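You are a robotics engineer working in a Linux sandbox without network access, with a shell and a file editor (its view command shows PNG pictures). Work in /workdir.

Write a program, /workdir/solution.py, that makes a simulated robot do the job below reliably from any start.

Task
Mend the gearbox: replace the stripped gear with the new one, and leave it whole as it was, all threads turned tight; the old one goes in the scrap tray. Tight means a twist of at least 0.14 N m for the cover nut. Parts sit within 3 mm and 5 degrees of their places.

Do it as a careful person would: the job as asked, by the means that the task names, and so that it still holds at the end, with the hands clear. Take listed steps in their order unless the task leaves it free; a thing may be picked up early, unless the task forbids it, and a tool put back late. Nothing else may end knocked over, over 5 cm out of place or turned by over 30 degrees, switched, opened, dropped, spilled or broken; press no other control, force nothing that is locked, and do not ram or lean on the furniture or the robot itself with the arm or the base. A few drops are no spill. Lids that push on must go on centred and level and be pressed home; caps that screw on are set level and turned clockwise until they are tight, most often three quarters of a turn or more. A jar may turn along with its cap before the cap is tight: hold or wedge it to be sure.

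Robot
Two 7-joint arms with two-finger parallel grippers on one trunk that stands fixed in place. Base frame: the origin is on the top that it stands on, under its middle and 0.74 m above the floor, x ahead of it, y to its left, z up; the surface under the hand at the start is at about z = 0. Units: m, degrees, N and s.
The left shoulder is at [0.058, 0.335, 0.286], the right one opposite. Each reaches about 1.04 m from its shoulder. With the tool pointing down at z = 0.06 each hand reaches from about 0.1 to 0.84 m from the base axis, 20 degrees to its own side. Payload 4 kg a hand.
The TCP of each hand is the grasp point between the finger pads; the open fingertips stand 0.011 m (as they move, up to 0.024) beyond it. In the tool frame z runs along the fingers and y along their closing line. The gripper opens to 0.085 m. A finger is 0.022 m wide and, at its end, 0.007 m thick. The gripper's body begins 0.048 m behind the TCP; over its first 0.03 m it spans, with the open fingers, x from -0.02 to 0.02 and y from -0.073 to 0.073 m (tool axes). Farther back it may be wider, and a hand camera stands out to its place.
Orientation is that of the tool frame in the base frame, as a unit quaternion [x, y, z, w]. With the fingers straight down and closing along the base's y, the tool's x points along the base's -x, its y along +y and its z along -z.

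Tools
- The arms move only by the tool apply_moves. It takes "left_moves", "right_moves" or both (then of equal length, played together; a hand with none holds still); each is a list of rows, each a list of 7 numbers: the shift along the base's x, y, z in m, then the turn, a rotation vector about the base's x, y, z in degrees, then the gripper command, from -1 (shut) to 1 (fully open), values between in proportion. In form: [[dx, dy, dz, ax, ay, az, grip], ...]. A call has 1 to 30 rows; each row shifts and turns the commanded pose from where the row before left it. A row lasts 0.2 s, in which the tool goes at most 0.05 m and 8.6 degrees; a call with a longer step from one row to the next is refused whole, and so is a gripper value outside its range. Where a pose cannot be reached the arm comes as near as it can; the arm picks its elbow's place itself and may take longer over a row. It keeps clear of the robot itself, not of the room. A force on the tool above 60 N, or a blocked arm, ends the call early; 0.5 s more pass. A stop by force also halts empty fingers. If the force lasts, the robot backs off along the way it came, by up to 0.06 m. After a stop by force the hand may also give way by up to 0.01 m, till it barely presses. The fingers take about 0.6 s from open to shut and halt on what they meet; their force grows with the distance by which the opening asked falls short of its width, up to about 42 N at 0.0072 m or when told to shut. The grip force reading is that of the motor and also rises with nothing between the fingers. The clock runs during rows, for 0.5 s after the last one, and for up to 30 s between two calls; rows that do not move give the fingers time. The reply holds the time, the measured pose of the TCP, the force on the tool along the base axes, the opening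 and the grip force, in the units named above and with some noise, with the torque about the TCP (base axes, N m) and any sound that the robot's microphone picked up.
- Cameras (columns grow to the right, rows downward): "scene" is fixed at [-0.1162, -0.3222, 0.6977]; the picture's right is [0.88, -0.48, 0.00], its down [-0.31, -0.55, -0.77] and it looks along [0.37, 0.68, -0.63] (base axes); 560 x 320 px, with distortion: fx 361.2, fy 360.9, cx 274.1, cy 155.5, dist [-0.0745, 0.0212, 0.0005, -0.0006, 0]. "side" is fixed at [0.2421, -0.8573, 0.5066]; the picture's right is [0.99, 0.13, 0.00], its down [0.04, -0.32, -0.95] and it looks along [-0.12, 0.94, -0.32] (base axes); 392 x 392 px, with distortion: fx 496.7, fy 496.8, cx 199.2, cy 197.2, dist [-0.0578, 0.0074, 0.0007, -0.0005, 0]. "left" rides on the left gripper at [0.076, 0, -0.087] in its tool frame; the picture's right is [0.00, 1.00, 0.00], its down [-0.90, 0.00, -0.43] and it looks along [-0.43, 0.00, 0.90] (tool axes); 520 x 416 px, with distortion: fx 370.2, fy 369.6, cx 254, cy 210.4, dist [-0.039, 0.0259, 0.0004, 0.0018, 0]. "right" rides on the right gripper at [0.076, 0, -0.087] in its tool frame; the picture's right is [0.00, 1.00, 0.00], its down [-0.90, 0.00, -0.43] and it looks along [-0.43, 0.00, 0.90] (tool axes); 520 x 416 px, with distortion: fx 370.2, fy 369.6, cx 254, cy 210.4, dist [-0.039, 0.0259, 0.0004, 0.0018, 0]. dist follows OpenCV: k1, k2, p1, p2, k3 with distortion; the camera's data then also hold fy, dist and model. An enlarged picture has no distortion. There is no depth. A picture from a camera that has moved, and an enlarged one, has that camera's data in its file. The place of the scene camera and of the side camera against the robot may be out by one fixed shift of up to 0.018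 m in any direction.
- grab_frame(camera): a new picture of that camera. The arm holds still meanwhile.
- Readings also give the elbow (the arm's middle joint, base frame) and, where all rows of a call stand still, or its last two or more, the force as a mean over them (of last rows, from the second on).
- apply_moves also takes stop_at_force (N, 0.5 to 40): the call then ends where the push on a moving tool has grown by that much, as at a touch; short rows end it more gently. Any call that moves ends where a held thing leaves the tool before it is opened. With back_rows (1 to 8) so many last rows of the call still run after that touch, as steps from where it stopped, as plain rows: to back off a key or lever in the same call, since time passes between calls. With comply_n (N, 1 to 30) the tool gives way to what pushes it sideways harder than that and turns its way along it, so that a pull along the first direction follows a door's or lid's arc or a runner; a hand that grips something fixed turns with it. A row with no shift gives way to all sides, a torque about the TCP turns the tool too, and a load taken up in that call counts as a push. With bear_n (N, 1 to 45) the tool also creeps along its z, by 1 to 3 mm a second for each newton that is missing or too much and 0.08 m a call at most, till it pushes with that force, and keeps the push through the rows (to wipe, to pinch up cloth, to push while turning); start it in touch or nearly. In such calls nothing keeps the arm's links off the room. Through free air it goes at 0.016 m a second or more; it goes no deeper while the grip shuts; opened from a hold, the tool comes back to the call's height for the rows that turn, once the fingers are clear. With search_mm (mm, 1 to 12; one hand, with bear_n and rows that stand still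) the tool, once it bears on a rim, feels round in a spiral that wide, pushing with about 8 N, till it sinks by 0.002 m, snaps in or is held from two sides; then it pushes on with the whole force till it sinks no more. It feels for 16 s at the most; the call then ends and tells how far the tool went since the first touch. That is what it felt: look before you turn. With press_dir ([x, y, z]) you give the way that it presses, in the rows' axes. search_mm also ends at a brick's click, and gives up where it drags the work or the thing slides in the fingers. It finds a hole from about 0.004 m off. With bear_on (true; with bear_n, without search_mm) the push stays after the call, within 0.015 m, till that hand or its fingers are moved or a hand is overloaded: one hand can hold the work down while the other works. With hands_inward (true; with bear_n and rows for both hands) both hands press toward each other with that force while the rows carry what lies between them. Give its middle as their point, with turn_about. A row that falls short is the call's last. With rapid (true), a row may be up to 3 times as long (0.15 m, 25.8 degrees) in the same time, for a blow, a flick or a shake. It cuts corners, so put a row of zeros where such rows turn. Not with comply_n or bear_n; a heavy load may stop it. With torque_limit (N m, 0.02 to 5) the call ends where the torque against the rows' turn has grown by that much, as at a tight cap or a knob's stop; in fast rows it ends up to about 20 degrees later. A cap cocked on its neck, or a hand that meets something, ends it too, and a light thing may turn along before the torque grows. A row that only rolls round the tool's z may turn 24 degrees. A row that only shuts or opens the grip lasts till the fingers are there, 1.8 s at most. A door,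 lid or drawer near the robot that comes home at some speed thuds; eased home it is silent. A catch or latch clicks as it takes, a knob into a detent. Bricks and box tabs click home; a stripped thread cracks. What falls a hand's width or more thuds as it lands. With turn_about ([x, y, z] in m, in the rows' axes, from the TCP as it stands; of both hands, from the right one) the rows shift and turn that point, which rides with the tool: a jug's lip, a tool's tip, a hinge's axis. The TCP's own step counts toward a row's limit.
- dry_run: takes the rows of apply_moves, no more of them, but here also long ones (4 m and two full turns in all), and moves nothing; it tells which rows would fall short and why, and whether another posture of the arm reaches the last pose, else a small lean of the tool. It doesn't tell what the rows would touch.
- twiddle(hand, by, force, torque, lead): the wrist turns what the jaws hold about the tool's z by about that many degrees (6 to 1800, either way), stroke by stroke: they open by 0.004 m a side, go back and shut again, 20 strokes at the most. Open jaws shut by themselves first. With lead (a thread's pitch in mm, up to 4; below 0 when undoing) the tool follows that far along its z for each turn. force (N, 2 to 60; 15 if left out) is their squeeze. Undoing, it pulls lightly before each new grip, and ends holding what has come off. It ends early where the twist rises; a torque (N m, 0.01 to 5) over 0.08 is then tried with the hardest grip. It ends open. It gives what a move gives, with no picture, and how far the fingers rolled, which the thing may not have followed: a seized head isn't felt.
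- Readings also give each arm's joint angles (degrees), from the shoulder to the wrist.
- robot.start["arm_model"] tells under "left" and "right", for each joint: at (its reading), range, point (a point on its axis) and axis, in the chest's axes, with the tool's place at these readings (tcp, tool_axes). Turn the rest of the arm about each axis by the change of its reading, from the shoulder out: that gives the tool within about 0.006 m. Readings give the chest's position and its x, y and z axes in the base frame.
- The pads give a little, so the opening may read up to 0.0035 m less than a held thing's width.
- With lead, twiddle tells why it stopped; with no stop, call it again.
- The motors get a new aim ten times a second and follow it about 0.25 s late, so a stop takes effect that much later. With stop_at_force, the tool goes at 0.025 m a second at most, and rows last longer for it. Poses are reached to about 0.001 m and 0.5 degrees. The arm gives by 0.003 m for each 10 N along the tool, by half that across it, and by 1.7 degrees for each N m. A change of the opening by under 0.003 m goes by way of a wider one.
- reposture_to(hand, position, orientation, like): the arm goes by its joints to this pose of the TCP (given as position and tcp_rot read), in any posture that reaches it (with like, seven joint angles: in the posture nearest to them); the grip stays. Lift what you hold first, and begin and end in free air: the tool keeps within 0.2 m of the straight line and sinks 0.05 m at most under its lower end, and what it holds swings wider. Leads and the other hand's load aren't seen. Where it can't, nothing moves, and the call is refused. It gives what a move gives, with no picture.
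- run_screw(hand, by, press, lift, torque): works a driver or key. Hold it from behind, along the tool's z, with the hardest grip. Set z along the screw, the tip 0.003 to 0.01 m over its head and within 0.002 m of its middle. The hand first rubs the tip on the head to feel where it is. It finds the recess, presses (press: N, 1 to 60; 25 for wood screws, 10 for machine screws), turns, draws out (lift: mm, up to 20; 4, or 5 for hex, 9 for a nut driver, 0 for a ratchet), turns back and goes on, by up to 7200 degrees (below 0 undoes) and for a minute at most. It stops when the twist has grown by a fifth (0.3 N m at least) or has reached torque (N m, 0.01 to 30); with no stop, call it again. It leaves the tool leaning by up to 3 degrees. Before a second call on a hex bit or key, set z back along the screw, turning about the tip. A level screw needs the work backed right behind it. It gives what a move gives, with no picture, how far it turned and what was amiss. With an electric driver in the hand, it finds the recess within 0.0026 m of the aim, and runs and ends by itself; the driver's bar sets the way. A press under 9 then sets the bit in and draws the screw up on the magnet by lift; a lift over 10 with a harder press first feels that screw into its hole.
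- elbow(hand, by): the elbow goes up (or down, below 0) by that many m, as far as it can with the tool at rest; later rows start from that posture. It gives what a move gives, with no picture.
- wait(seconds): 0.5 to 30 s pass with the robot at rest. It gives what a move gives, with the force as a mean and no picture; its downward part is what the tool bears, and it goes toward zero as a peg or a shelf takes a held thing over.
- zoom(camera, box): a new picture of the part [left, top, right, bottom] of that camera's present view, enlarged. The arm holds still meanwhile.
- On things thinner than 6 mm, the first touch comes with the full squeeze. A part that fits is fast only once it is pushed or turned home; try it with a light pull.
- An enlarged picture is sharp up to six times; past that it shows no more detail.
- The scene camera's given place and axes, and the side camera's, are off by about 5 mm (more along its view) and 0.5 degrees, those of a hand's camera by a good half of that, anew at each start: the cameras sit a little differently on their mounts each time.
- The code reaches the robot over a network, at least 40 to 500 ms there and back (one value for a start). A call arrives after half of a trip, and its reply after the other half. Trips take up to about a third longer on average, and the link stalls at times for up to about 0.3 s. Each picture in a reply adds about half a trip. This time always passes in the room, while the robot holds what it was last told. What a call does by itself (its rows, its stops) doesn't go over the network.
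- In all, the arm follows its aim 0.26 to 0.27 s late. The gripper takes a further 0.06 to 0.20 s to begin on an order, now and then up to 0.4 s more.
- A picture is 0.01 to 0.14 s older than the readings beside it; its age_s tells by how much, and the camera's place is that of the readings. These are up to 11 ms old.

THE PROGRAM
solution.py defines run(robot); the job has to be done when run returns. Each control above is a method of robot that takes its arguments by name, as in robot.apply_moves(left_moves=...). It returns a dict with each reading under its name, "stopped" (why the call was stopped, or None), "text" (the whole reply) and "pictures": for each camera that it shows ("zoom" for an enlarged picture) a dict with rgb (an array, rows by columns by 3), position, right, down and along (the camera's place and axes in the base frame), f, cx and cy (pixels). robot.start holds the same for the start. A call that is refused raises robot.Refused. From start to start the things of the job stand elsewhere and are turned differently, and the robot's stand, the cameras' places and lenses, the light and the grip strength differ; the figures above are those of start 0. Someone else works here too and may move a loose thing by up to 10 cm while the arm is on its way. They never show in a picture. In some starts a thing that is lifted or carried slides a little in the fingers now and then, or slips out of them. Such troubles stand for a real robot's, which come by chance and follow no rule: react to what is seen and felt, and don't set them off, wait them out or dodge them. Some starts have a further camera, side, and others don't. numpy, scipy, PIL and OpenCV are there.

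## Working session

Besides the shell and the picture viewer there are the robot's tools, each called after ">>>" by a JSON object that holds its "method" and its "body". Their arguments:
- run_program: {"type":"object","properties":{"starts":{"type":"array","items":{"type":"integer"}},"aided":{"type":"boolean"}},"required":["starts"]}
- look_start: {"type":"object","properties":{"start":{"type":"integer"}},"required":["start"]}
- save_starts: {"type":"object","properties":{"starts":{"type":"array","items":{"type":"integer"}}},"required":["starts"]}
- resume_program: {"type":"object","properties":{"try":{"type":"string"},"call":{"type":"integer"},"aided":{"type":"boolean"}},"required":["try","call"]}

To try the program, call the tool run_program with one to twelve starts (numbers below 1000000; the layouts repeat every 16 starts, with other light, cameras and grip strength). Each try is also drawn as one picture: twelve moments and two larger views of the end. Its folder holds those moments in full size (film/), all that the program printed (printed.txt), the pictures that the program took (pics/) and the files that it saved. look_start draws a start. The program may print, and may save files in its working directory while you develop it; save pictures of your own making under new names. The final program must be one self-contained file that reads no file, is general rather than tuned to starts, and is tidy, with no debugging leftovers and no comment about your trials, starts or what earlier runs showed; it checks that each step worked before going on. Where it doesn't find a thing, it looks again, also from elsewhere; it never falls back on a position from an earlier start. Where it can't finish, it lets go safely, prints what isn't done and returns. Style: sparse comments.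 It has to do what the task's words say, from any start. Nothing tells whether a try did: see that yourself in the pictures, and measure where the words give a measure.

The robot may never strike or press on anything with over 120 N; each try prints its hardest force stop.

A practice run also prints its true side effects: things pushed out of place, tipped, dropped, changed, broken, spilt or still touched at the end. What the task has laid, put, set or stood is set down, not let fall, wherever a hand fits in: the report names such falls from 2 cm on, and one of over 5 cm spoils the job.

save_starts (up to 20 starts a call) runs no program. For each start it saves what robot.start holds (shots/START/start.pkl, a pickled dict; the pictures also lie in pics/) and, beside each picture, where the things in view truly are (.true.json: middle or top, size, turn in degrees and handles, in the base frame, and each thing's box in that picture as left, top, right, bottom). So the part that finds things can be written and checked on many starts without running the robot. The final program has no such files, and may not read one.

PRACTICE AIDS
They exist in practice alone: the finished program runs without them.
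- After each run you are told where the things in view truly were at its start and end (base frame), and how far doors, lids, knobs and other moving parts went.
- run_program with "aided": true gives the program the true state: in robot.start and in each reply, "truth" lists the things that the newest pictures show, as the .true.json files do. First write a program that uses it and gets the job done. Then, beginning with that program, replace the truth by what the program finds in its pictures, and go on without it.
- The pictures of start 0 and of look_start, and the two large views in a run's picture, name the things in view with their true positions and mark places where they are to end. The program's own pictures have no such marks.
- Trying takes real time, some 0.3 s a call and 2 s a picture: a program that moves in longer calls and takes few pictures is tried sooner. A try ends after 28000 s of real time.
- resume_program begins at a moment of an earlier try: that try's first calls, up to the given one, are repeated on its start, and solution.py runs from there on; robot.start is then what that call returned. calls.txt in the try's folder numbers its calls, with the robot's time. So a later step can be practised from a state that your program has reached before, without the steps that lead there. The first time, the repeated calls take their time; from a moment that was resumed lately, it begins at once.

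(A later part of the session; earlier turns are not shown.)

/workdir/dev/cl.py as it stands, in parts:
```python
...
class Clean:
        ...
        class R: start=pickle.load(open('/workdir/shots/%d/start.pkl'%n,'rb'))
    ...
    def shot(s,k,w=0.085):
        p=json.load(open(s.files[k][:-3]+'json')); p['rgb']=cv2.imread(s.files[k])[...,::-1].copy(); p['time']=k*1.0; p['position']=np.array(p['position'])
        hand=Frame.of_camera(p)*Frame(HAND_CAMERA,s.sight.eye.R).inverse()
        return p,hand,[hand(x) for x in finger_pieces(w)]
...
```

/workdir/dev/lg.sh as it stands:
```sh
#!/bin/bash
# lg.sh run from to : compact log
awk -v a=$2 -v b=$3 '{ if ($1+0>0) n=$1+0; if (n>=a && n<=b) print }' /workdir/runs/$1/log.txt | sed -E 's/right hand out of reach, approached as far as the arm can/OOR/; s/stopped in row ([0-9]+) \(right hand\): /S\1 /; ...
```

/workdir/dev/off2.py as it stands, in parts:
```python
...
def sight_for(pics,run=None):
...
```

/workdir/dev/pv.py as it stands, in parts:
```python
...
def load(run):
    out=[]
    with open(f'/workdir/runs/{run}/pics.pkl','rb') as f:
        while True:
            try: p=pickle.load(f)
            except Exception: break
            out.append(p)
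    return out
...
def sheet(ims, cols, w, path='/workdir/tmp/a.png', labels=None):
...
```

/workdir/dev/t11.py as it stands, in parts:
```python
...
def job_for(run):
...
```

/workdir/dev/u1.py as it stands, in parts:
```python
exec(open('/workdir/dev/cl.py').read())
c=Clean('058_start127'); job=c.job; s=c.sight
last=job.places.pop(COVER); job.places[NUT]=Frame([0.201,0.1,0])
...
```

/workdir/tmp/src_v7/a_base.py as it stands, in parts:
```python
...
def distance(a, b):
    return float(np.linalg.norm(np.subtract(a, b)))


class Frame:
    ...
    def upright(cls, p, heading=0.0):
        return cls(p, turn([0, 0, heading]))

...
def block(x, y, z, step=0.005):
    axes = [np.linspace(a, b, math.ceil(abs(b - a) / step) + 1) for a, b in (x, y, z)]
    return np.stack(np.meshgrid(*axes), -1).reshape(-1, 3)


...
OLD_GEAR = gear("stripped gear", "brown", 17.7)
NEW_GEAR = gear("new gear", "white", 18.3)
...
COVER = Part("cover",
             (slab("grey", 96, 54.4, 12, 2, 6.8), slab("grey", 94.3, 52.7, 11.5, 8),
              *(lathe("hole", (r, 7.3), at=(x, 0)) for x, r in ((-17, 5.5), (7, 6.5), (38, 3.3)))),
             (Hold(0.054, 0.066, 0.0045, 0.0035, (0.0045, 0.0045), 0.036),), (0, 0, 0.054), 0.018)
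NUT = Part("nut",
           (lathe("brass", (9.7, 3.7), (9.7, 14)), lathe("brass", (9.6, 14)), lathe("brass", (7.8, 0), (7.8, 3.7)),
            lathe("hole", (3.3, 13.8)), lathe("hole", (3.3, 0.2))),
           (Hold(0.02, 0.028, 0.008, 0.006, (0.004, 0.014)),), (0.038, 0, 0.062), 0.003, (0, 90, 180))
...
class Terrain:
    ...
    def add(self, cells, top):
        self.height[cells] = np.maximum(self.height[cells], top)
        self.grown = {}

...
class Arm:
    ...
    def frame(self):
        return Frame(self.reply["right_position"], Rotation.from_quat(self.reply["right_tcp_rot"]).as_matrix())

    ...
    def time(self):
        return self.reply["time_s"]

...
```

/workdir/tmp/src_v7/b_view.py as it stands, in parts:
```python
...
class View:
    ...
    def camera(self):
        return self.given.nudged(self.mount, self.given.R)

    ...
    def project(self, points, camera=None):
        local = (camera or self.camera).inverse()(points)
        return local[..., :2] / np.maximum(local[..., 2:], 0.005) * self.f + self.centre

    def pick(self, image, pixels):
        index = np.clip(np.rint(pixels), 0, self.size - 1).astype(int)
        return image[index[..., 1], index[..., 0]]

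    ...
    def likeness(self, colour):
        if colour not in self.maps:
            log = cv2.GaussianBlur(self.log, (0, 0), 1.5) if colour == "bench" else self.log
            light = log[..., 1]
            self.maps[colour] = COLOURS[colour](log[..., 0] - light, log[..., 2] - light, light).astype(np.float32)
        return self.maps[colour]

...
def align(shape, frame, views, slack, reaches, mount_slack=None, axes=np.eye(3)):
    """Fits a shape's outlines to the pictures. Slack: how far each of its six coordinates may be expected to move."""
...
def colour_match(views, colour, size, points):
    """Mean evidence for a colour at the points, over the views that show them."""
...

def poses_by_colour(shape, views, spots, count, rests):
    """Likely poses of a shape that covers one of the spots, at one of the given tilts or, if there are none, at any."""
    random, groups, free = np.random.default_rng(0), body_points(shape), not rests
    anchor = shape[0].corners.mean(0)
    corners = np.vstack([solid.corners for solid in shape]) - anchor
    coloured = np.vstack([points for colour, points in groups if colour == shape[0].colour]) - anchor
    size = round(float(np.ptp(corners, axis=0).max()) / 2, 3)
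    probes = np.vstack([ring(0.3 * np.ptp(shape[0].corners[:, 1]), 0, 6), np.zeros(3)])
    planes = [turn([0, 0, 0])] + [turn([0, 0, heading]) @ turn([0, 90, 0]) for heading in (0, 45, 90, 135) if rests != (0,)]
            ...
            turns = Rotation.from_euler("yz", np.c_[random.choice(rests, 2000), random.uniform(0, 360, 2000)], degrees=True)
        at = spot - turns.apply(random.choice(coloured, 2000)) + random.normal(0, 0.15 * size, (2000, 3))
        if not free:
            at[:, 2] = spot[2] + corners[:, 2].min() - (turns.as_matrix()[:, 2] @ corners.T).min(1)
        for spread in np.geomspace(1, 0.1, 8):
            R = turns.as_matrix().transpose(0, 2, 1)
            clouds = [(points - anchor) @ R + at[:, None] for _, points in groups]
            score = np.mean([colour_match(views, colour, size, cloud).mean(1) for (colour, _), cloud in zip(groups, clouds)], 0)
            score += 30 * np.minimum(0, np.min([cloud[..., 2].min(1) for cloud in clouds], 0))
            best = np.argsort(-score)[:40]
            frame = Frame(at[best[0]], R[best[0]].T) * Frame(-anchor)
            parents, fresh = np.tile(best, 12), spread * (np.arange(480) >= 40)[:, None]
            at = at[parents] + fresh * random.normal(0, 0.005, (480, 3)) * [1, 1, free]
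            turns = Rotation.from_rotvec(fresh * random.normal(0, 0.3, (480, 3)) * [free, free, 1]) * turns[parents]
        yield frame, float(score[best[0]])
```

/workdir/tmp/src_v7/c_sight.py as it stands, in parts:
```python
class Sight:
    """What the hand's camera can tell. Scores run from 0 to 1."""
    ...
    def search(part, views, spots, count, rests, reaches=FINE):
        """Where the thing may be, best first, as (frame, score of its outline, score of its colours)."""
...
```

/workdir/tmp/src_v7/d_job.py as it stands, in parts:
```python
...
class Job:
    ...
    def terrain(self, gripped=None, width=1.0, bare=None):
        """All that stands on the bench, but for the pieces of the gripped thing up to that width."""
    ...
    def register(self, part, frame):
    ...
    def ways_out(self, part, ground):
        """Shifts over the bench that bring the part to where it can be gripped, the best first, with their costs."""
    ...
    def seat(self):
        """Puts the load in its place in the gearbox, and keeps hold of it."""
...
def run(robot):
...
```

```bash
cd /workdir && dev/lg.sh 059_start124 330 420 170 | grep -v " pic\| wai" | sed -E 's/F\[[^]]*\] M\[[^]]*\]//' | head -70; cat > dev/u4.py <<'E'
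exec(open('/workdir/dev/cl.py').read())
c=Clean('059_start124'); job=c.job; s=c.sight
job.register(COVER,Frame.upright([0.228,0.229,0],88)); job.register(NUT,Frame([0.091,0.121,0])); job.register(OLD_GEAR,Frame([0.189,0.03,0.004]))
job.places[NEW_GEAR]=job.box*Frame(NEW_GEAR.seat)
g=job.terrain(COVER); t=time.time()
for cost,shift in job.ways_out(COVER,g)[:40:3]: print(round(cost,2),shift)
print(time.time()-t)
h=job.terrain().height; im=cv2.applyColorMap(np.uint8(np.clip(np.sqrt(h/0.27),0,1)*255),cv2.COLORMAP_JET)[::-1,::-1]; cv2.imwrite('tmp/a.png',cv2.resize(im,None,fx=2,fy=2,interpolation=0))
E
python3 dev/u4.py
```

```text
330 dry ok
331 app13 t519.8 [227.2 149.3 105.2] y-90.0 l0.2  w85.2 g0  E[21, -10, 60] 
332 elb t521.2 [226.8 149.5 105.2] y-90.2 l0.2  w85.2 g0 by=0.3 E[18, -9, 61] OOR: row 1
# inspect cover 0.73 err [-0.6, -0.7, 0.0] t0/180 
334 app1 t526.4 [226.8 149.5 105.1] y-90.2 l0.2  w0.3 g34  E[18, -9, 61] 
335 dry ok
336 app12 t529.9 [224.0 204.4 83.6] y-172.5 l14.0  w0.3 g33  E[6, -3, 58] 
337 app1 t531.0 [222.6 210.0 81.3] y-180.2 l15.1  w0.3 g34  E[4, -2, 57] 
338 app5 t532.8 [223.3 208.8 58.9] y-180.1 l15.1  w0.3 g34 stop=4 E[4, -1, 56] 
339 app11 t535.6 [222.5 208.0 33.8] y-180.0 l15.1  w0.3 g32 stop=2 E[4, 0, 55] S11 force
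340 app29 t542.2 [223.0 258.4 33.8] y-180.1 l15.1  w0.3 g31 bear=4,comp=8,pres=[0, 0, -1] E[5, 2, 52] cover[228, 229, 4] y-92 t180
341 app3 t543.6 [221.8 258.8 62.4] y-180.0 l15.1  w0.3 g34  E[5, 1, 53] 
# TROUBLE the cover had to be drawn into the open
342 app8 t546.0 [223.3 258.2 97.0] y-180.1 l15.1  w0.3 g34 stop=10 E[5, 0, 55] 
# == find cover
343 app1 t547.6 [223.0 258.5 96.8] y-179.9 l14.9  w84.8 g0  E[5, 0, 55] 
344 dry ok
345 app5 t549.9 [197.3 227.2 211.0] y-180.0 l0.0  w84.8 g0  E[9, -6, 61] 
# lying 0.66 err [-0.2, -1.5, 0.0] t1/180
347 dry ok
348 app6 t553.2 [190.4 119.6 140.7] y-179.9 l0.2  w84.8 g0  E[9, -11, 64] 
349 rep t554.8 [190.1 119.6 139.3] y-179.9 l0.2  w84.8 g0  E[9, -11, 64] 
350 dry ok
351 app5 t557.0 [196.8 228.1 105.2] y-179.9 l-0.3  w84.8 g0  E[10, -2, 57] 
# watch 0.73 err [-0.2, -1.2, 0.0] t1/180
# velocity [-0.0019, 0.0032, -0.0] 0.69 0.68
357 dry ok
358 app2 t563.4 [198.0 227.9 104.9] y-179.9 l-0.2  w84.8 g0  E[10, -3, 57] 
360 dry ok
361 app13 t567.4 [228.3 197.6 103.0] y-90.2 l0.1  w84.8 g0  E[18, -6, 59] 
363 dry ok
364 app12 t571.4 [227.3 227.0 105.0] y-176.4 l0.1  w84.8 g0  E[12, -2, 57] 
365 app12 t574.5 [228.0 259.0 105.6] y-270.2 l0.2  w84.8 g0  E[7, 1, 53] 
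# inspect cover 0.74 err [-0.4, -0.9, 0.0] t0/180 
367 app1 t580.6 [227.8 258.8 105.7] y-270.0 l0.2  w0.0 g31  E[7, 1, 53] 
# TROUBLE the cover is out of reach
368 app8 t583.0 [228.0 258.1 141.0] y-270.0 l0.2  w0.0 g30 stop=10 E[7, 1, 54] 
369 dry ok
370 app6 t585.4 [189.6 119.4 141.5] y-270.0 l-0.1  w0.0 g30  E[3, -8, 63] 
# == find cover
371 app1 t587.1 [189.7 119.4 141.0] y-270.0 l0.2  w84.6 g0  E[3, -9, 63] 
372 dry ok
373 app7 t589.6 [227.8 260.2 209.2] y-270.0 l0.3  w84.6 g0  E[7, -1, 56] 
# lying 0.67 err [-0.9, -1.1, 0.0] t0/180
375 dry ok
376 app5 t592.8 [228.2 256.5 105.2] y-270.0 l-0.4  w84.6 g0  E[7, 1, 53] 
# watch 0.75 err [-0.6, -1.1, 0.0] t0/180
# velocity [0.0287, -0.0042, 0.0] 0.71 0.71
382 dry ok
383 app2 t599.2 [226.9 257.9 104.5] y-270.0 l-0.1  w84.6 g0  E[6, 1, 53] 
385 dry ok
386 app13 t603.2 [195.6 228.1 105.6] y-180.1 l0.2  w84.6 g0  E[10, -2, 58] 
388 dry ok
389 app13 t607.3 [226.7 198.2 105.0] y-90.0 l-0.2  w84.6 g0  E[17, -6, 59] 
# inspect cover 0.76 err [-0.3, -0.9, 0.0] t1/180 
391 app1 t612.9 [226.5 198.3 104.8] y-90.2 l-0.2  w0.1 g34  E[17, -6, 59] 
# TROUBLE the cover is out of reach
392 app8 t615.3 [227.4 197.3 141.0] y-90.2 l-0.2  w0.1 g34 stop=10 E[17, -8, 60] 
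393 dry ok
394 app4 t617.2 [190.3 119.0 138.6] y-90.2 l0.1  w0.1 g34  E[16, -12, 64] 
# == find cover
395 app1 t618.9 [190.5 119.7 138.7] y-90.2 l-0.0  w85.4 g0  E[15, -12, 64] 
396 dry ok
397 app5 t621.1 [228.8 199.0 208.7] y-90.2 l-0.0  w85.4 g0  E[17, -9, 62] 
# lying 0.65 err [-0.0, -0.9, 0.0] t0/180
399 dry ok
400 app5 t624.2 [227.4 198.7 106.0] y-89.7 l0.2  w85.4 g0  E[18, -6, 59] 
# watch 0.70 err [-0.1, -0.8, 0.0] t0/180
# velocity [-0.0059, -0.0022, 0.0] 0.66 0.67
406 dry ok
# chart scrap tray [('0.52 0.59', 'at [189.6, 31.3, 14.0] t0 h-87.9'), ('0.52 0.59', 'at [189.6, 31.3, 14.0] t0 h-87.9')]
# chart new gear [('0.41 0.61', 'at [265.8, 420.1, 24.0] t0 h147.9'), ('0.17 0.46', 'at [286.9, 338.0, 24.0] t0 h136.8')]
box [ 0.161  0.191 -0.   ] 89.67713731362993 0.6505143046379089
1.4 [0.007 0.161 0.   ]
1.84 [0.007 0.168 0.   ]
1.97 [0.    0.154 0.   ]
2.31 [-0.021  0.014  0.   ]
2.46 [-0.007  0.182  0.   ]
2.51 [-0.021  0.021  0.   ]
2.54 [-0.007  0.154  0.   ]
2.63 [0.    0.014 0.   ]
2.68 [0.007 0.014 0.   ]
2.73 [0.    0.021 0.   ]
2.76 [0.014 0.196 0.   ]
2.79 [0.007 0.021 0.   ]
2.83 [-0.028  0.014  0.   ]
2.85 [0.007 0.028 0.   ]
1.5698213577270508
```

View /workdir/tmp/a.png

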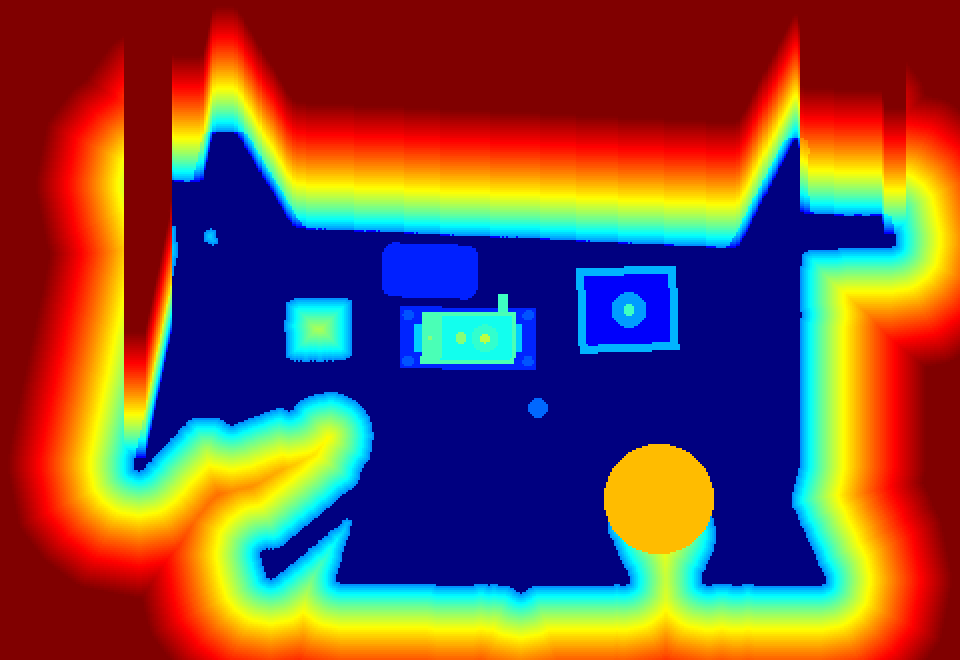

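```bash
cd /workdir && cat > dev/pq.py <<'E'
# pq.py run cols w n n n
import sys, glob, cv2
exec(open('/workdir/dev/pv.py').read().split("if __name__")[0])
ims=[];lab=[];run=None
for a in sys.argv[3:]:
    if '_' in a: run=a; continue
    f=glob.glob(f'/workdir/runs/{run}/pics/{int(a):03d}_*.png')[0]; ims.append(cv2.imread(f)[...,::-1]); lab.append(run[9:]+' '+a)
sheet(ims,int(sys.argv[1]),int(sys.argv[2]),labels=lab)
E
python3 dev/pq.py 6 260 058_start135 165 168 171 185 206 251 270 303 334 346 355 058_start132 130 141 170 193 200 206 216 220 238 243 248 255 261 460 469 491 497 504 509 514 536 557 585 589 596 605 609 634 639 645 654 660 685 689 696 702 706
```

```text
(no output)
```

View /workdir/tmp/a.png

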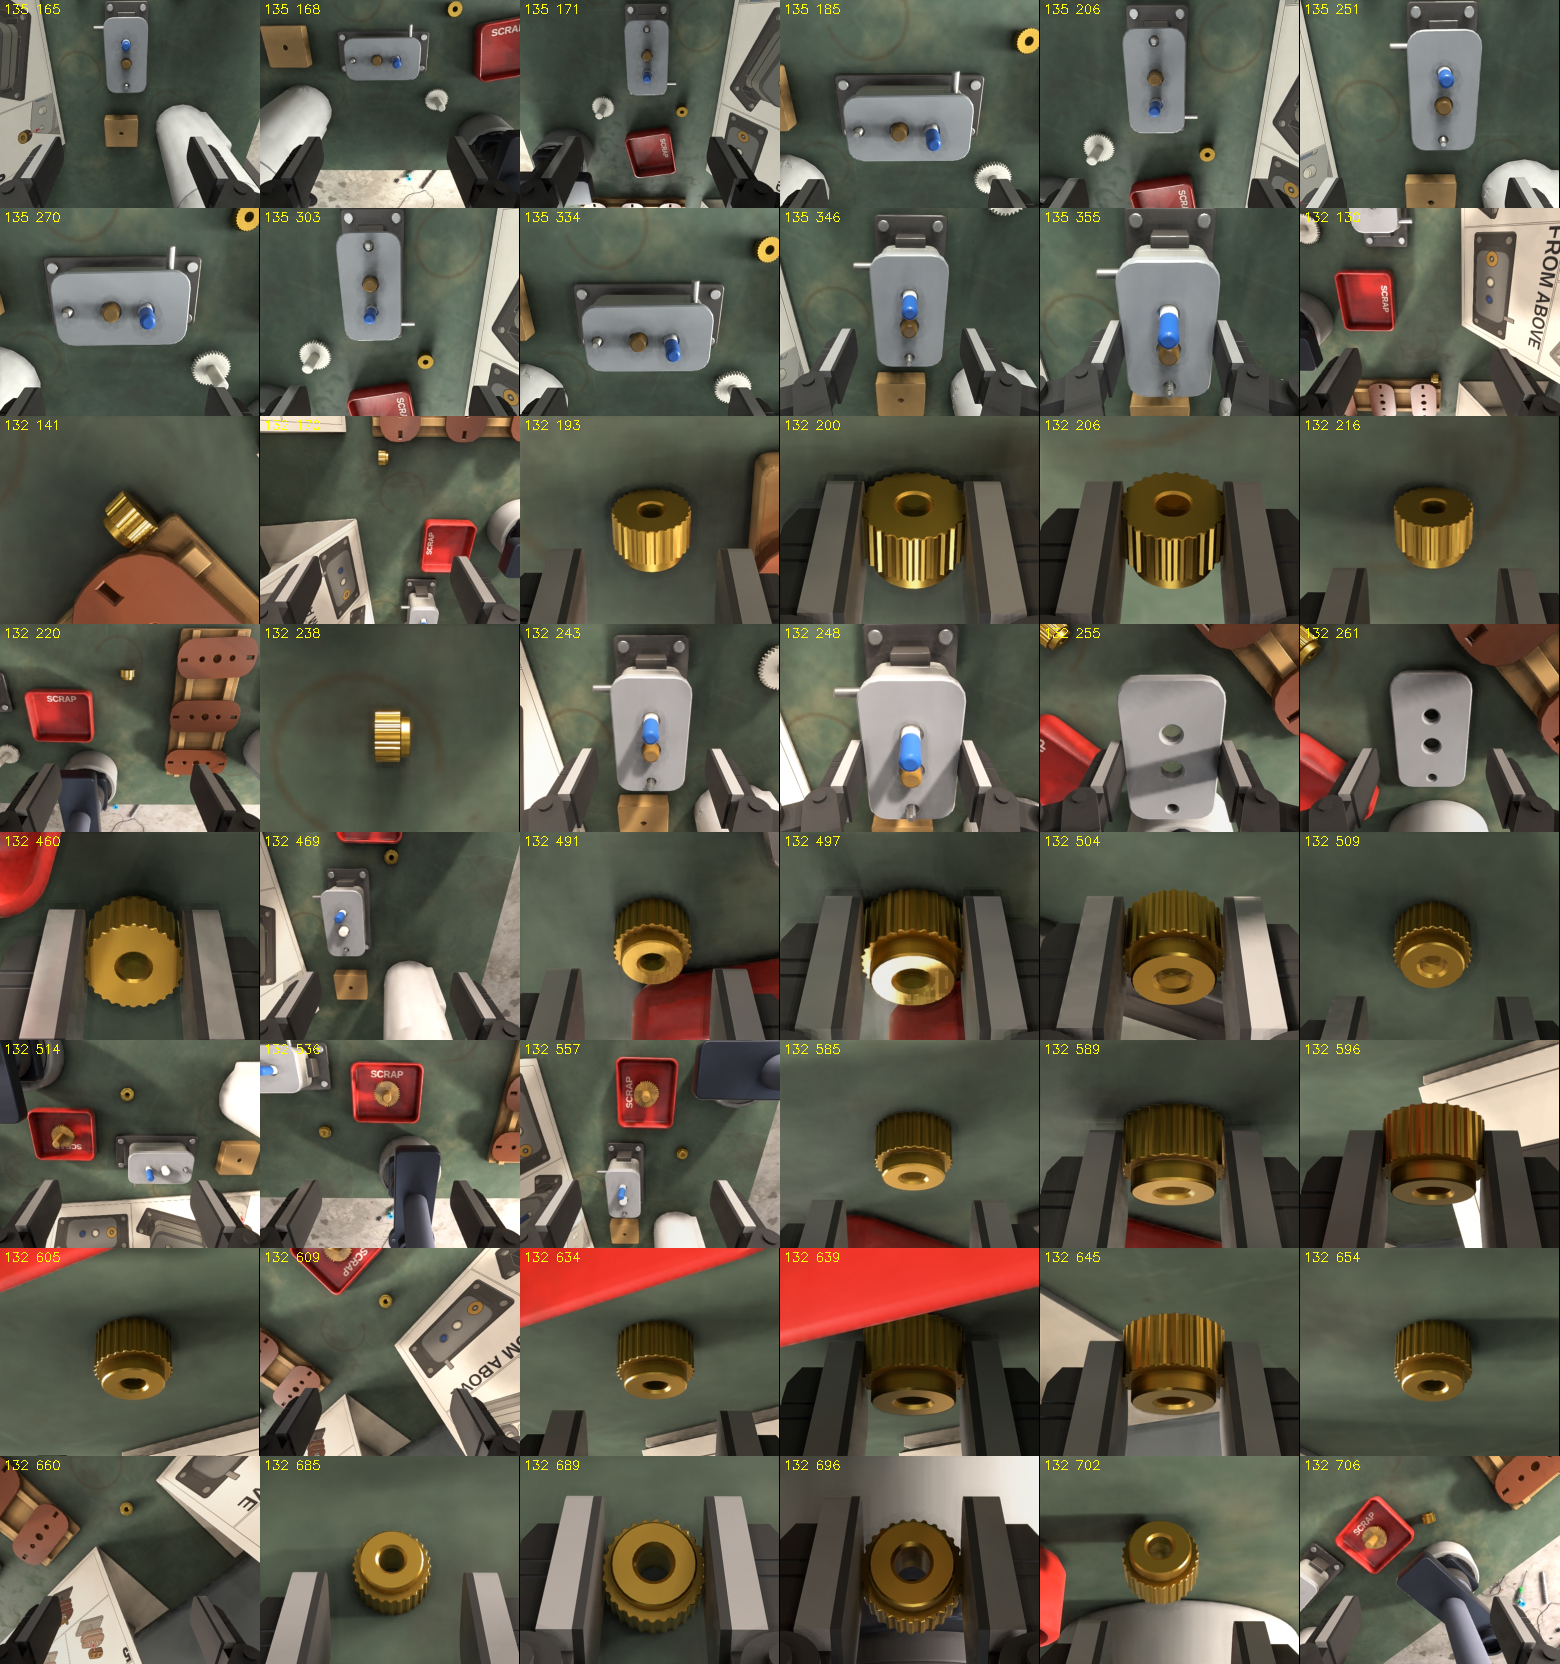

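```bash
cd /workdir && cat > dev/u5.py <<'E'
# collect cover cases: (run, around views, inspect views, truth)
exec(open('/workdir/dev/t11.py').read().rsplit("\nif __name__",1)[0])
out=[]
for run in sorted(glob.glob('/workdir/runs/0[3-5]*')):
    if not os.path.exists(run+'/log.txt') or 'inspect cover' not in open(run+'/log.txt').read() or '# calibrated' not in open(run+'/log.txt').read(): continue
    try: job,_=job_for(run)
    except Exception as e: print(run,e); continue
    pics=load(run); s=job.sight; seen=set()
    for i,p in enumerate(pics):
        if p['tag']=='around cover' and pics[i-1]['tag']!='around cover':
            t=p['truth']['cover']; key=tuple(np.round(np.array(t['centre'])*200))
            if key in seen: continue
            seen.add(key); ar=[];ins=[]
            for q in pics[i:]:
                if q['tag']=='around cover': ar.append(q)
                elif q['tag']=='inspect cover': ins.append(q)
                elif q['tag']!='tour': break
            out.append(dict(run=run[-12:],ar=[shot(q) for q in ar[:3]],ins=[shot(q) for q in ins[-3:]],truth=t,cal=(s.bench,s.mount.copy(),s.shift)))
            print(run[-12:],len(ar),len(ins),t['centre'],t['yaw'],t['tilt'])
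pickle.dump([dict(o,ar=[(a,(h.p,h.R),c) for a,h,c in o['ar']],ins=[(a,(h.p,h.R),c) for a,h,c in o['ins']]) for o in out],open('tmp/covers.pkl','wb'))
E
python3 dev/u5.py 2>&1 | awk '{printf "%s | ", $0} NR%3==0 {print ""}'; nproc
```

```text
/032_start20 3 6 [0.221, -0.037, 0.004] -35.0 0 | /032_start24 3 6 [0.0, 0.203, 0.004] -91.0 0 | /032_start25 3 6 [-0.002, 0.159, 0.004] -91.0 0 | 
/workdir/runs/035_start21 [Errno 2] No such file or directory: '/workdir/runs/035_start21/pics.pkl' | /workdir/runs/035_start31 [Errno 2] No such file or directory: '/workdir/runs/035_start31/pics.pkl' | /035_start40 3 19 [0.16, 0.188, 0.067] -80.0 11 | 
/workdir/runs/035_start41 [Errno 2] No such file or directory: '/workdir/runs/035_start41/pics.pkl' | /040_start45 9 20 [0.096, 0.191, 0.004] -88.0 0 | /040_start45 6 13 [0.07, 0.204, 0.004] -88.0 0 | 
/040_start45 3 6 [0.06, 0.214, 0.004] -88.0 0 | /workdir/runs/040_start46 [Errno 2] No such file or directory: '/workdir/runs/040_start46/pics.pkl' | /040_start52 9 19 [0.191, 0.093, 0.02] -93.0 34 | 
/040_start52 6 12 [0.199, 0.073, 0.004] -90.0 0 | /040_start52 3 6 [0.22, 0.019, 0.004] -90.0 0 | /046_start68 1 6 [0.226, 0.033, 0.004] -96.0 0 | 
/046_start68 1 6 [0.224, -0.048, 0.004] -96.0 0 | /046_start73 1 6 [0.192, 0.091, 0.011] -69.0 8 | /047_start76 1 6 [0.062, 0.21, 0.004] -30.0 0 | 
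/047_start81 1 6 [0.219, 0.01, 0.004] -90.0 0 | /050_start88 1 6 [0.192, -0.107, 0.004] -93.0 0 | /051_start76 1 6 [0.061, 0.219, 0.004] -42.0 0 | 
/workdir/runs/051_start79 [Errno 2] No such file or directory: '/workdir/runs/051_start79/pics.pkl' | /052_start64 3 18 [0.116, 0.277, 0.027] 77.0 71 | /052_start66 2 12 [0.212, 0.119, 0.01] -137.0 14 | 
/052_start66 1 6 [0.224, 0.102, 0.004] -136.0 0 | /052_start66 9 36 [0.102, 0.276, 0.01] -81.0 13 | /052_start69 1 20 [0.096, 0.233, 0.021] -80.0 19 | 
/052_start69 1 14 [0.067, 0.236, 0.02] -80.0 19 | /052_start72 2 12 [0.023, 0.241, 0.004] -99.0 180 | /052_start72 1 6 [0.038, 0.216, 0.004] -99.0 180 | 
/052_start72 4 24 [0.255, 0.246, 0.004] -90.0 0 | /052_start72 3 18 [0.242, 0.156, 0.004] -91.0 0 | /052_start72 2 12 [0.235, 0.169, 0.004] -91.0 0 | 
/052_start72 1 6 [0.242, 0.182, 0.004] -91.0 0 | /052_start74 2 12 [0.213, 0.251, 0.011] 131.0 15 | /052_start74 1 6 [0.21, 0.279, 0.004] 131.0 0 | 
/052_start74 3 18 [0.219, 0.142, 0.01] -114.0 14 | /052_start74 2 12 [0.221, 0.119, 0.004] -110.0 0 | /052_start74 1 6 [0.209, 0.095, 0.004] -113.0 0 | 
/052_start74 1 6 [0.062, 0.231, 0.004] -124.0 180 | /052_start74 1 6 [0.072, 0.218, 0.004] -112.0 180 | /052_start74 4 24 [0.093, 0.228, 0.004] -83.0 180 | 
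/052_start79 1 6 [0.074, 0.171, 0.004] -65.0 0 | /054_start64 3 48 [0.098, 0.244, 0.031] -22.0 35 | /054_start66 2 6 [0.077, 0.052, 0.004] 33.0 180 | 
/054_start66 4 24 [0.116, 0.266, 0.011] -135.0 166 | /054_start66 3 18 [0.105, 0.268, 0.008] -134.0 171 | /054_start69 1 6 [0.077, 0.179, 0.021] -118.0 15 | 
/054_start69 1 6 [0.238, 0.281, 0.008] -164.0 5 | /054_start72 2 12 [0.087, 0.184, 0.004] -88.0 0 | /054_start72 1 6 [0.053, 0.204, 0.004] -88.0 0 | 
/054_start72 4 24 [0.223, 0.222, 0.004] -96.0 0 | /054_start72 3 18 [0.237, 0.216, 0.004] -96.0 0 | /054_start72 2 12 [0.237, 0.175, 0.004] -96.0 0 | 
/054_start72 1 6 [0.237, 0.16, 0.004] -96.0 0 | /workdir/runs/054_start74 [Errno 2] No such file or directory: '/workdir/runs/054_start74/pics.pkl' | /054_start75 1 6 [0.046, 0.201, 0.004] -39.0 180 | 
/054_start75 1 6 [0.07, 0.226, 0.004] -101.0 180 | /054_start75 2 12 [0.08, 0.241, 0.004] -75.0 180 | /054_start75 1 6 [-0.004, 0.187, 0.004] -75.0 180 | 
/054_start75 1 6 [0.035, 0.192, 0.004] -90.0 0 | /054_start75 3 18 [0.103, 0.19, 0.009] -103.0 8 | /054_start75 2 12 [0.074, 0.203, 0.004] -104.0 0 | 
/054_start75 1 6 [0.012, 0.184, 0.004] -104.0 0 | 059_start124 1 6 [0.059, 0.201, 0.004] -16.0 0 | 059_start124 13 78 [0.228, 0.18, 0.004] -93.0 180 | 
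059_start124 12 72 [0.228, 0.229, 0.004] -92.0 180 | 2
```

```bash
cd /workdir && python3 dev/pv.py 3 520 '059_start124' 277 280 290 326 329 333
```

```text
6
```

View /workdir/tmp/a.png

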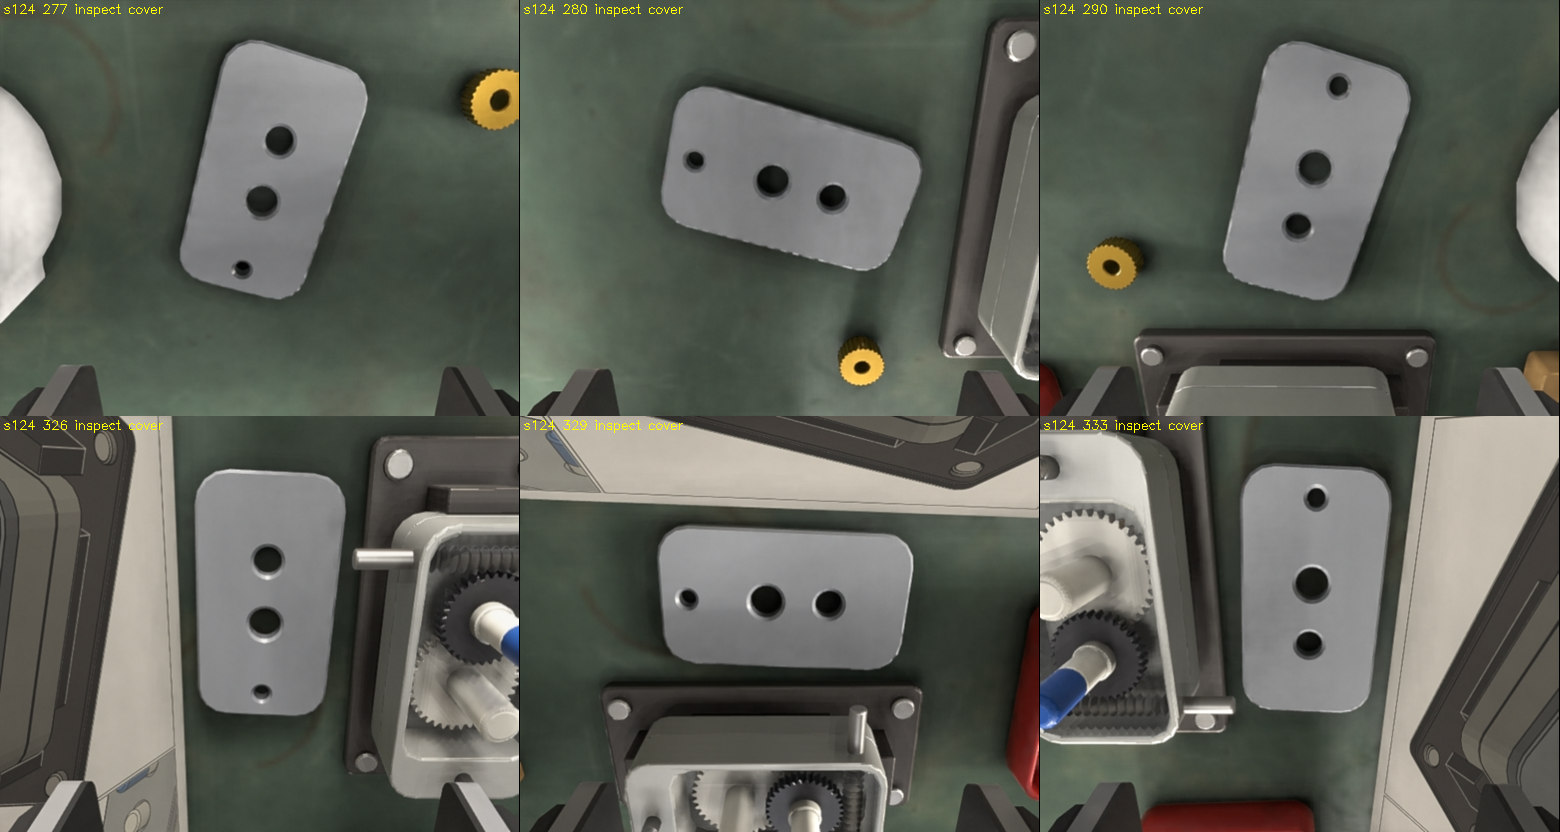

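```bash
cd /workdir && cat > dev/u6.py <<'E'
exec(open('/workdir/dev/cl.py').read())
note=lambda *a: None
cases=[o for o in pickle.load(open('tmp/covers.pkl','rb')) if o['truth']['centre'][2]>0.006]
for o in cases:
    s=Sight.__new__(Sight); s.bench,s.mount,s.shift=o['cal']; o['A']=s.views(o['ar']); o['I']=s.views(o['ins'])
for run,a,i in (('058_start127',(155,158,161),(195,198,202)),('058_start135',(165,168,171),(182,185,191))):
    c=Clean(run); cases.append(dict(run=run,A=c.views(a),I=c.views(i),truth=dict(centre=[*c.job.box.p[:2],0.058],tilt=0)))
mode=sys.argv[1]
code=open('/workdir/src/b_view.py').read(); code=code[code.index('def poses_by_colour'):]
line="            score += 30 *"
if mode=='halo':
    code=code.replace(line,"            score -= W * np.maximum(0, colour_match(views, shape[0].colour, size, HALO @ R + at[:, None])).mean(1)\n"+line)
    HALO=np.vstack([block((-0.04,0.04),(y,y),(0,0),0.02) for y in (-0.034,0.034)]+[block((x,x),(-0.02,0.02),(0,0),0.02) for x in (-0.055,0.055)]); W=float(sys.argv[2])
if mode=='area':
    code=code.replace(line,"            score *= np.mean([np.abs(R[:, 2] @ (v.camera.p - spot)) / distance(v.camera.p, spot) for v in views], 0) ** W\n"+line); W=float(sys.argv[2])
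exec(code); good=[0,0]
for o in cases:
    t=np.array(o['truth']['centre']); txt=''
    for j,(views,spots,n,re) in enumerate(((o['A'],block((0.02,0.28),(0.03,0.33),(0.005,0.085),0.005),6,Sight.COARSE),(o['I'],block(*zip(t[:2]-0.05,t[:2]+0.05),(max(0.004,t[2]-0.035),t[2]+0.035),0.004),3,Sight.FINE))):
        f=Sight.search(COVER,views,spots,n,(),re)
        e=[distance(x[0]([0,0,0.004]),t)*1000 for x in f[:3]]
        good[j]+=bool(e) and e[0]<(12,3)[j]
        txt+=' | %d '%len(views)+' '.join('%.2f/%.2f e%.0f t%.0f;'%(x[1],x[2],d,x[0].tilt) for x,d in zip(f[:2-j],e))
    print(o['run'],t,o['truth']['tilt'],txt)
print(mode,good,len(cases))
E
(time python3 dev/u6.py none > tmp/o1.txt) 2>&1 | grep real & python3 dev/u6.py halo 1 > tmp/o2.txt; wait; python3 dev/u6.py area 0.5 > tmp/o3.txt & python3 dev/u6.py halo 0.5 > tmp/o4.txt; wait; tail -n 18 tmp/o[1-4].txt
```

```text
real	0m39.462s
==> tmp/o1.txt <==
/040_start52 [0.191 0.093 0.02 ] 34  | 3 0.50/0.63 e2 t29; 0.31/0.64 e41 t81; | 3 0.70/0.63 e81 t1;
/046_start73 [0.192 0.091 0.011] 8  | 1 0.33/0.50 e143 t52; 0.30/0.49 e116 t80; | 3 0.69/0.60 e1 t10;
/052_start64 [0.116 0.277 0.027] 71  | 3 0.17/0.59 e82 t84; 0.16/0.62 e67 t81; | 3 
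/052_start66 [0.212 0.119 0.01 ] 14  | 2 0.36/0.55 e102 t12; 0.29/0.58 e128 t58; | 3 0.70/0.60 e23 t1;
/052_start66 [0.102 0.276 0.01 ] 13  | 3 0.40/0.54 e1 t15; 0.16/0.62 e129 t93; | 3 0.23/0.54 e28 t61;
/052_start69 [0.096 0.233 0.021] 19  | 1 0.46/0.50 e92 t84; 0.33/0.47 e63 t84; | 3 0.59/0.56 e1 t19;
/052_start69 [0.067 0.236 0.02 ] 19  | 1 0.33/0.46 e21 t25; 0.16/0.48 e95 t76; | 3 0.30/0.60 e37 t60;
/052_start74 [0.213 0.251 0.011] 15  | 2 0.17/0.57 e112 t70; 0.09/0.59 e137 t71; | 3 0.19/0.57 e50 t70;
/052_start74 [0.219 0.142 0.01 ] 14  | 3 0.31/0.56 e155 t73; 0.17/0.54 e46 t60; | 3 0.15/0.56 e69 t17;
/054_start64 [0.098 0.244 0.031] 35  | 3 0.48/0.58 e3 t35; 0.24/0.64 e41 t101; | 3 0.21/0.60 e50 t81;
/054_start66 [0.116 0.266 0.011] 166  | 3 0.19/0.55 e24 t44; 0.18/0.57 e32 t30; | 3 0.19/0.52 e36 t15;
/054_start66 [0.105 0.268 0.008] 171  | 3 0.25/0.56 e2 t8; 0.21/0.58 e223 t42; | 3 0.20/0.52 e24 t15;
/054_start69 [0.077 0.179 0.021] 15  | 1 0.49/0.51 e125 t84; 0.32/0.50 e130 t73; | 3 0.70/0.63 e2 t16;
/054_start69 [0.238 0.281 0.008] 5  | 1 0.47/0.47 e122 t86; 0.50/0.44 e121 t85; | 3 0.21/0.58 e48 t78;
/054_start75 [0.103 0.19  0.009] 8  | 3 0.22/0.47 e84 t76; 0.20/0.47 e67 t81; | 3 0.69/0.66 e91 t1;
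058_start127 [0.161 0.188 0.058] 0  | 3 0.23/0.61 e18 t61; 0.19/0.67 e64 t97; | 3 0.61/0.59 e1 t1;
058_start135 [0.158 0.19  0.058] 0  | 3 0.29/0.62 e22 t90; 0.22/0.62 e33 t79; | 3 0.21/0.59 e18 t90;
none [5, 5] 18

==> tmp/o2.txt <==
/040_start52 [0.191 0.093 0.02 ] 34  | 3 0.49/0.62 e2 t27; 0.49/0.58 e2 t27; | 3 0.70/0.63 e81 t1;
/046_start73 [0.192 0.091 0.011] 8  | 1 0.45/0.45 e122 t13; 0.39/0.46 e112 t60; | 3 0.69/0.60 e1 t10;
/052_start64 [0.116 0.277 0.027] 71  | 3 0.45/0.49 e100 t8; 0.36/0.49 e95 t23; | 3 
/052_start66 [0.212 0.119 0.01 ] 14  | 2 0.46/0.46 e94 t7; 0.44/0.45 e93 t14; | 3 0.70/0.60 e23 t3;
/052_start66 [0.102 0.276 0.01 ] 13  | 3 0.45/0.44 e111 t10; 0.37/0.46 e104 t26; | 3 0.53/0.43 e1 t10;
/052_start69 [0.096 0.233 0.021] 19  | 1 0.49/0.41 e2 t18; 0.49/0.40 e2 t18; | 3 0.59/0.55 e1 t19;
/052_start69 [0.067 0.236 0.02 ] 19  | 1 0.47/0.41 e1 t19; 0.47/0.41 e1 t18; | 3 0.60/0.49 e2 t20;
/052_start74 [0.213 0.251 0.011] 15  | 2 0.22/0.46 e126 t59; 0.16/0.45 e119 t51; | 3 0.70/0.51 e29 t1;
/052_start74 [0.219 0.142 0.01 ] 14  | 3 0.40/0.45 e83 t20; 0.20/0.42 e186 t83; | 3 0.72/0.58 e49 t1;
/054_start64 [0.098 0.244 0.031] 35  | 3 0.48/0.53 e3 t35; 0.45/0.43 e84 t8; | 3 0.57/0.53 e2 t35;
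/054_start66 [0.116 0.266 0.011] 166  | 3 0.29/0.48 e17 t16; 0.28/0.49 e15 t13; | 3 0.64/0.52 e12 t7;
/054_start66 [0.105 0.268 0.008] 171  | 3 0.48/0.51 e1 t7; 0.48/0.50 e1 t7; | 3 0.64/0.52 e1 t7;
/054_start69 [0.077 0.179 0.021] 15  | 1 0.46/0.42 e104 t26; 0.43/0.44 e106 t7; | 3 0.70/0.63 e2 t16;
/054_start69 [0.238 0.281 0.008] 5  | 1 0.40/0.39 e89 t32; 0.38/0.39 e102 t15; | 3 0.63/0.52 e1 t5;
/054_start75 [0.103 0.19  0.009] 8  | 3 0.56/0.33 e244 t77; 0.29/0.33 e61 t19; | 3 0.69/0.66 e91 t1;
058_start127 [0.161 0.188 0.058] 0  | 3 0.58/0.60 e3 t1; 0.58/0.60 e3 t1; | 3 0.61/0.59 e1 t1;
058_start135 [0.158 0.19  0.058] 0  | 3 0.57/0.61 e2 t0; 0.57/0.61 e2 t1; | 3 0.53/0.58 e0 t0;
halo [8, 11] 18

==> tmp/o3.txt <==
/040_start52 [0.191 0.093 0.02 ] 34  | 3 0.49/0.60 e2 t27; 0.49/0.59 e2 t27; | 3 0.70/0.63 e81 t1;
/046_start73 [0.192 0.091 0.011] 8  | 1 0.45/0.44 e122 t13; 0.45/0.43 e121 t11; | 3 0.69/0.58 e1 t10;
/052_start64 [0.116 0.277 0.027] 71  | 3 0.45/0.53 e99 t4; 0.45/0.51 e100 t7; | 3 
/052_start66 [0.212 0.119 0.01 ] 14  | 2 0.44/0.49 e94 t9; 0.44/0.47 e94 t10; | 3 0.69/0.59 e23 t3;
/052_start66 [0.102 0.276 0.01 ] 13  | 3 0.23/0.53 e6 t20; 0.23/0.53 e9 t24; | 3 0.54/0.52 e1 t10;
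/052_start69 [0.096 0.233 0.021] 19  | 1 0.49/0.39 e2 t19; 0.19/0.43 e59 t25; | 3 0.59/0.51 e1 t19;
/052_start69 [0.067 0.236 0.02 ] 19  | 1 0.47/0.40 e2 t18; 0.25/0.43 e111 t22; | 3 0.60/0.48 e2 t20;
/052_start74 [0.213 0.251 0.011] 15  | 2 0.15/0.45 e38 t20; 0.14/0.42 e159 t36; | 3 0.16/0.50 e41 t20;
/052_start74 [0.219 0.142 0.01 ] 14  | 3 0.38/0.49 e84 t7; 0.19/0.45 e183 t82; | 3 0.16/0.54 e69 t17;
/054_start64 [0.098 0.244 0.031] 35  | 3 0.23/0.51 e25 t12; 0.23/0.48 e40 t12; | 3 0.15/0.52 e27 t11;
/054_start66 [0.116 0.266 0.011] 166  | 3 0.20/0.45 e48 t13; 0.13/0.52 e27 t23; | 3 0.21/0.50 e35 t26;
/054_start66 [0.105 0.268 0.008] 171  | 3 0.28/0.45 e186 t62; 0.21/0.50 e19 t31; | 3 0.21/0.50 e25 t23;
/054_start69 [0.077 0.179 0.021] 15  | 1 0.45/0.43 e105 t19; 0.46/0.42 e104 t26; | 3 0.70/0.61 e2 t16;
/054_start69 [0.238 0.281 0.008] 5  | 1 0.40/0.39 e102 t16; 0.19/0.44 e175 t19; | 3 0.63/0.55 e1 t5;
/054_start75 [0.103 0.19  0.009] 8  | 3 0.48/0.36 e193 t97; 0.25/0.41 e74 t10; | 3 0.69/0.65 e91 t1;
058_start127 [0.161 0.188 0.058] 0  | 3 0.58/0.59 e3 t1; 0.58/0.59 e3 t1; | 3 0.61/0.58 e1 t1;
058_start135 [0.158 0.19  0.058] 0  | 3 0.57/0.60 e2 t1; 0.57/0.60 e2 t0; | 3 0.53/0.57 e0 t0;
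area [7, 9] 18

==> tmp/o4.txt <==
/040_start52 [0.191 0.093 0.02 ] 34  | 3 0.49/0.62 e2 t27; 0.49/0.61 e2 t27; | 3 0.70/0.63 e81 t1;
/046_start73 [0.192 0.091 0.011] 8  | 1 0.45/0.46 e122 t14; 0.39/0.45 e112 t60; | 3 0.69/0.60 e1 t10;
/052_start64 [0.116 0.277 0.027] 71  | 3 0.45/0.52 e100 t8; 0.31/0.49 e92 t30; | 3 
/052_start66 [0.212 0.119 0.01 ] 14  | 2 0.36/0.52 e102 t12; 0.35/0.52 e102 t12; | 3 0.69/0.61 e23 t1;
/052_start66 [0.102 0.276 0.01 ] 13  | 3 0.27/0.49 e86 t85; 0.19/0.49 e56 t36; | 3 0.54/0.47 e1 t10;
/052_start69 [0.096 0.233 0.021] 19  | 1 0.50/0.40 e2 t19; 0.37/0.41 e70 t13; | 3 0.59/0.55 e1 t19;
/052_start69 [0.067 0.236 0.02 ] 19  | 1 0.47/0.42 e2 t18; 0.47/0.41 e1 t18; | 3 0.60/0.50 e2 t20;
/052_start74 [0.213 0.251 0.011] 15  | 2 0.18/0.49 e114 t72; 0.17/0.48 e116 t45; | 3 0.19/0.47 e48 t33;
/052_start74 [0.219 0.142 0.01 ] 14  | 3 0.41/0.46 e83 t16; 0.20/0.47 e185 t83; | 3 0.72/0.57 e49 t1;
/054_start64 [0.098 0.244 0.031] 35  | 3 0.48/0.53 e3 t35; 0.31/0.48 e9 t44; | 3 0.57/0.54 e2 t35;
/054_start66 [0.116 0.266 0.011] 166  | 3 0.28/0.50 e16 t14; 0.19/0.46 e51 t40; | 3 0.64/0.53 e12 t7;
/054_start66 [0.105 0.268 0.008] 171  | 3 0.48/0.54 e1 t7; 0.38/0.49 e238 t75; | 3 0.64/0.53 e1 t7;
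/054_start69 [0.077 0.179 0.021] 15  | 1 0.44/0.44 e105 t10; 0.45/0.43 e105 t12; | 3 0.70/0.63 e2 t16;
/054_start69 [0.238 0.281 0.008] 5  | 1 0.32/0.40 e112 t42; 0.19/0.50 e179 t25; | 3 0.63/0.53 e1 t5;
/054_start75 [0.103 0.19  0.009] 8  | 3 0.48/0.40 e191 t95; 0.23/0.40 e80 t67; | 3 0.69/0.66 e91 t1;
058_start127 [0.161 0.188 0.058] 0  | 3 0.58/0.60 e3 t1; 0.58/0.60 e3 t1; | 3 0.61/0.59 e1 t1;
058_start135 [0.158 0.19  0.058] 0  | 3 0.57/0.61 e2 t1; 0.57/0.61 e2 t1; | 3 0.53/0.58 e0 t0;
halo [8, 11] 18
```

```bash
cd /workdir && cat > dev/u7.py <<'E'
exec(open('/workdir/dev/t11.py').read().rsplit("\nif __name__",1)[0])
note=lambda *a: None
face=block((-0.04,0.04),(-0.02,0.02),(0.008,0.008),0.004); face=face[np.abs(face[:,1])>0.007]
def plain(frame,views):
    out=[]
    for v in views:
        px=v.project(frame(face)); ok=v.pick(v.clear,px)>0
        l=v.pick(v.log[...,1],px)[ok]; g=v.pick(v.likeness('grey'),px)[ok]
        out.append(((np.abs(l-np.median(l))<0.15).mean(),g.mean()))
    return np.mean(out,0)
res={True:[],False:[]}
for run in sorted(glob.glob('/workdir/runs/0[4-5]*')):
    if not os.path.exists(run+'/pics.pkl') or '# calibrated' not in open(run+'/log.txt').read(): continue
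    pics=load(run); s=sight_for(pics,run); n={True:0,False:0}
    c=[p for p in pics if p['tag']=='box'][-1]['truth']['cover']['centre']; seat=Frame.upright([c[0],c[1],0.054],90)
    for p in pics[::-1]:
        if not p['tag'].startswith(('around','inspect','look cover','box')): continue
        on=distance(p['truth']['cover']['centre'],c)<0.003
        if n[on]>=2 or (not on and p['truth']['cover']['centre'][2]>0.02): continue
        v=s.views([shot(p)])
        if v[0].pick(v[0].clear,v[0].project(seat(COVER.corners))).mean()<0.9: continue
        f,sc=align(COVER.shape,seat,v,[0.01]*3+[0.3]*3,Sight.FINE); n[on]+=1
        res[on].append((sc,*plain(f,v)))
for k,v in res.items(): print(k,len(v)); print(np.round(np.percentile(v,[0,2,10,50,90,98,100],axis=0).T,2))
E
python3 dev/u7.py
```

```text
Traceback (most recent call last):
  File "/workdir/dev/u7.py", line 15, in <module>
    c=[p for p in pics if p['tag']=='box'][-1]['truth']['cover']['centre']; seat=Frame.upright([c[0],c[1],0.054],90)
      ~~~~~~~~~~~~~~~~~~~~~~~~~~~~~~~~~~~~~~~~~~~~~~~~~^^^^^^^^^
KeyError: 'cover'
```

```bash
cd /workdir && sed -i "s/    c=\[p for p in pics if p\['tag'\]=='box'\]/    if 'cover' not in pics[8]['truth']: continue\n&/" dev/u7.py && python3 dev/u7.py
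```

```text
Traceback (most recent call last):
  File "/workdir/dev/u7.py", line 15, in <module>
    if 'cover' not in pics[8]['truth']: continue
                      ~~~~^^^
IndexError: list index out of range
```

```bash
cd /workdir && sed -i "s/if 'cover' not in pics\[8\]\['truth'\]/if len(pics)<12 or 'cover' not in pics[8]['truth']/" dev/u7.py && python3 dev/u7.py
```

```text
True 168
[[0.35 0.4  0.53 0.59 0.61 0.63 0.63]
 [0.62 0.65 0.77 0.9  0.99 1.   1.  ]
 [0.87 0.9  0.95 0.98 1.   1.   1.  ]]
False 62
[[0.25 0.31 0.36 0.46 0.53 0.58 0.62]
 [0.11 0.14 0.18 0.35 0.54 0.65 0.74]
 [0.18 0.2  0.41 0.69 0.92 0.95 0.96]]
```

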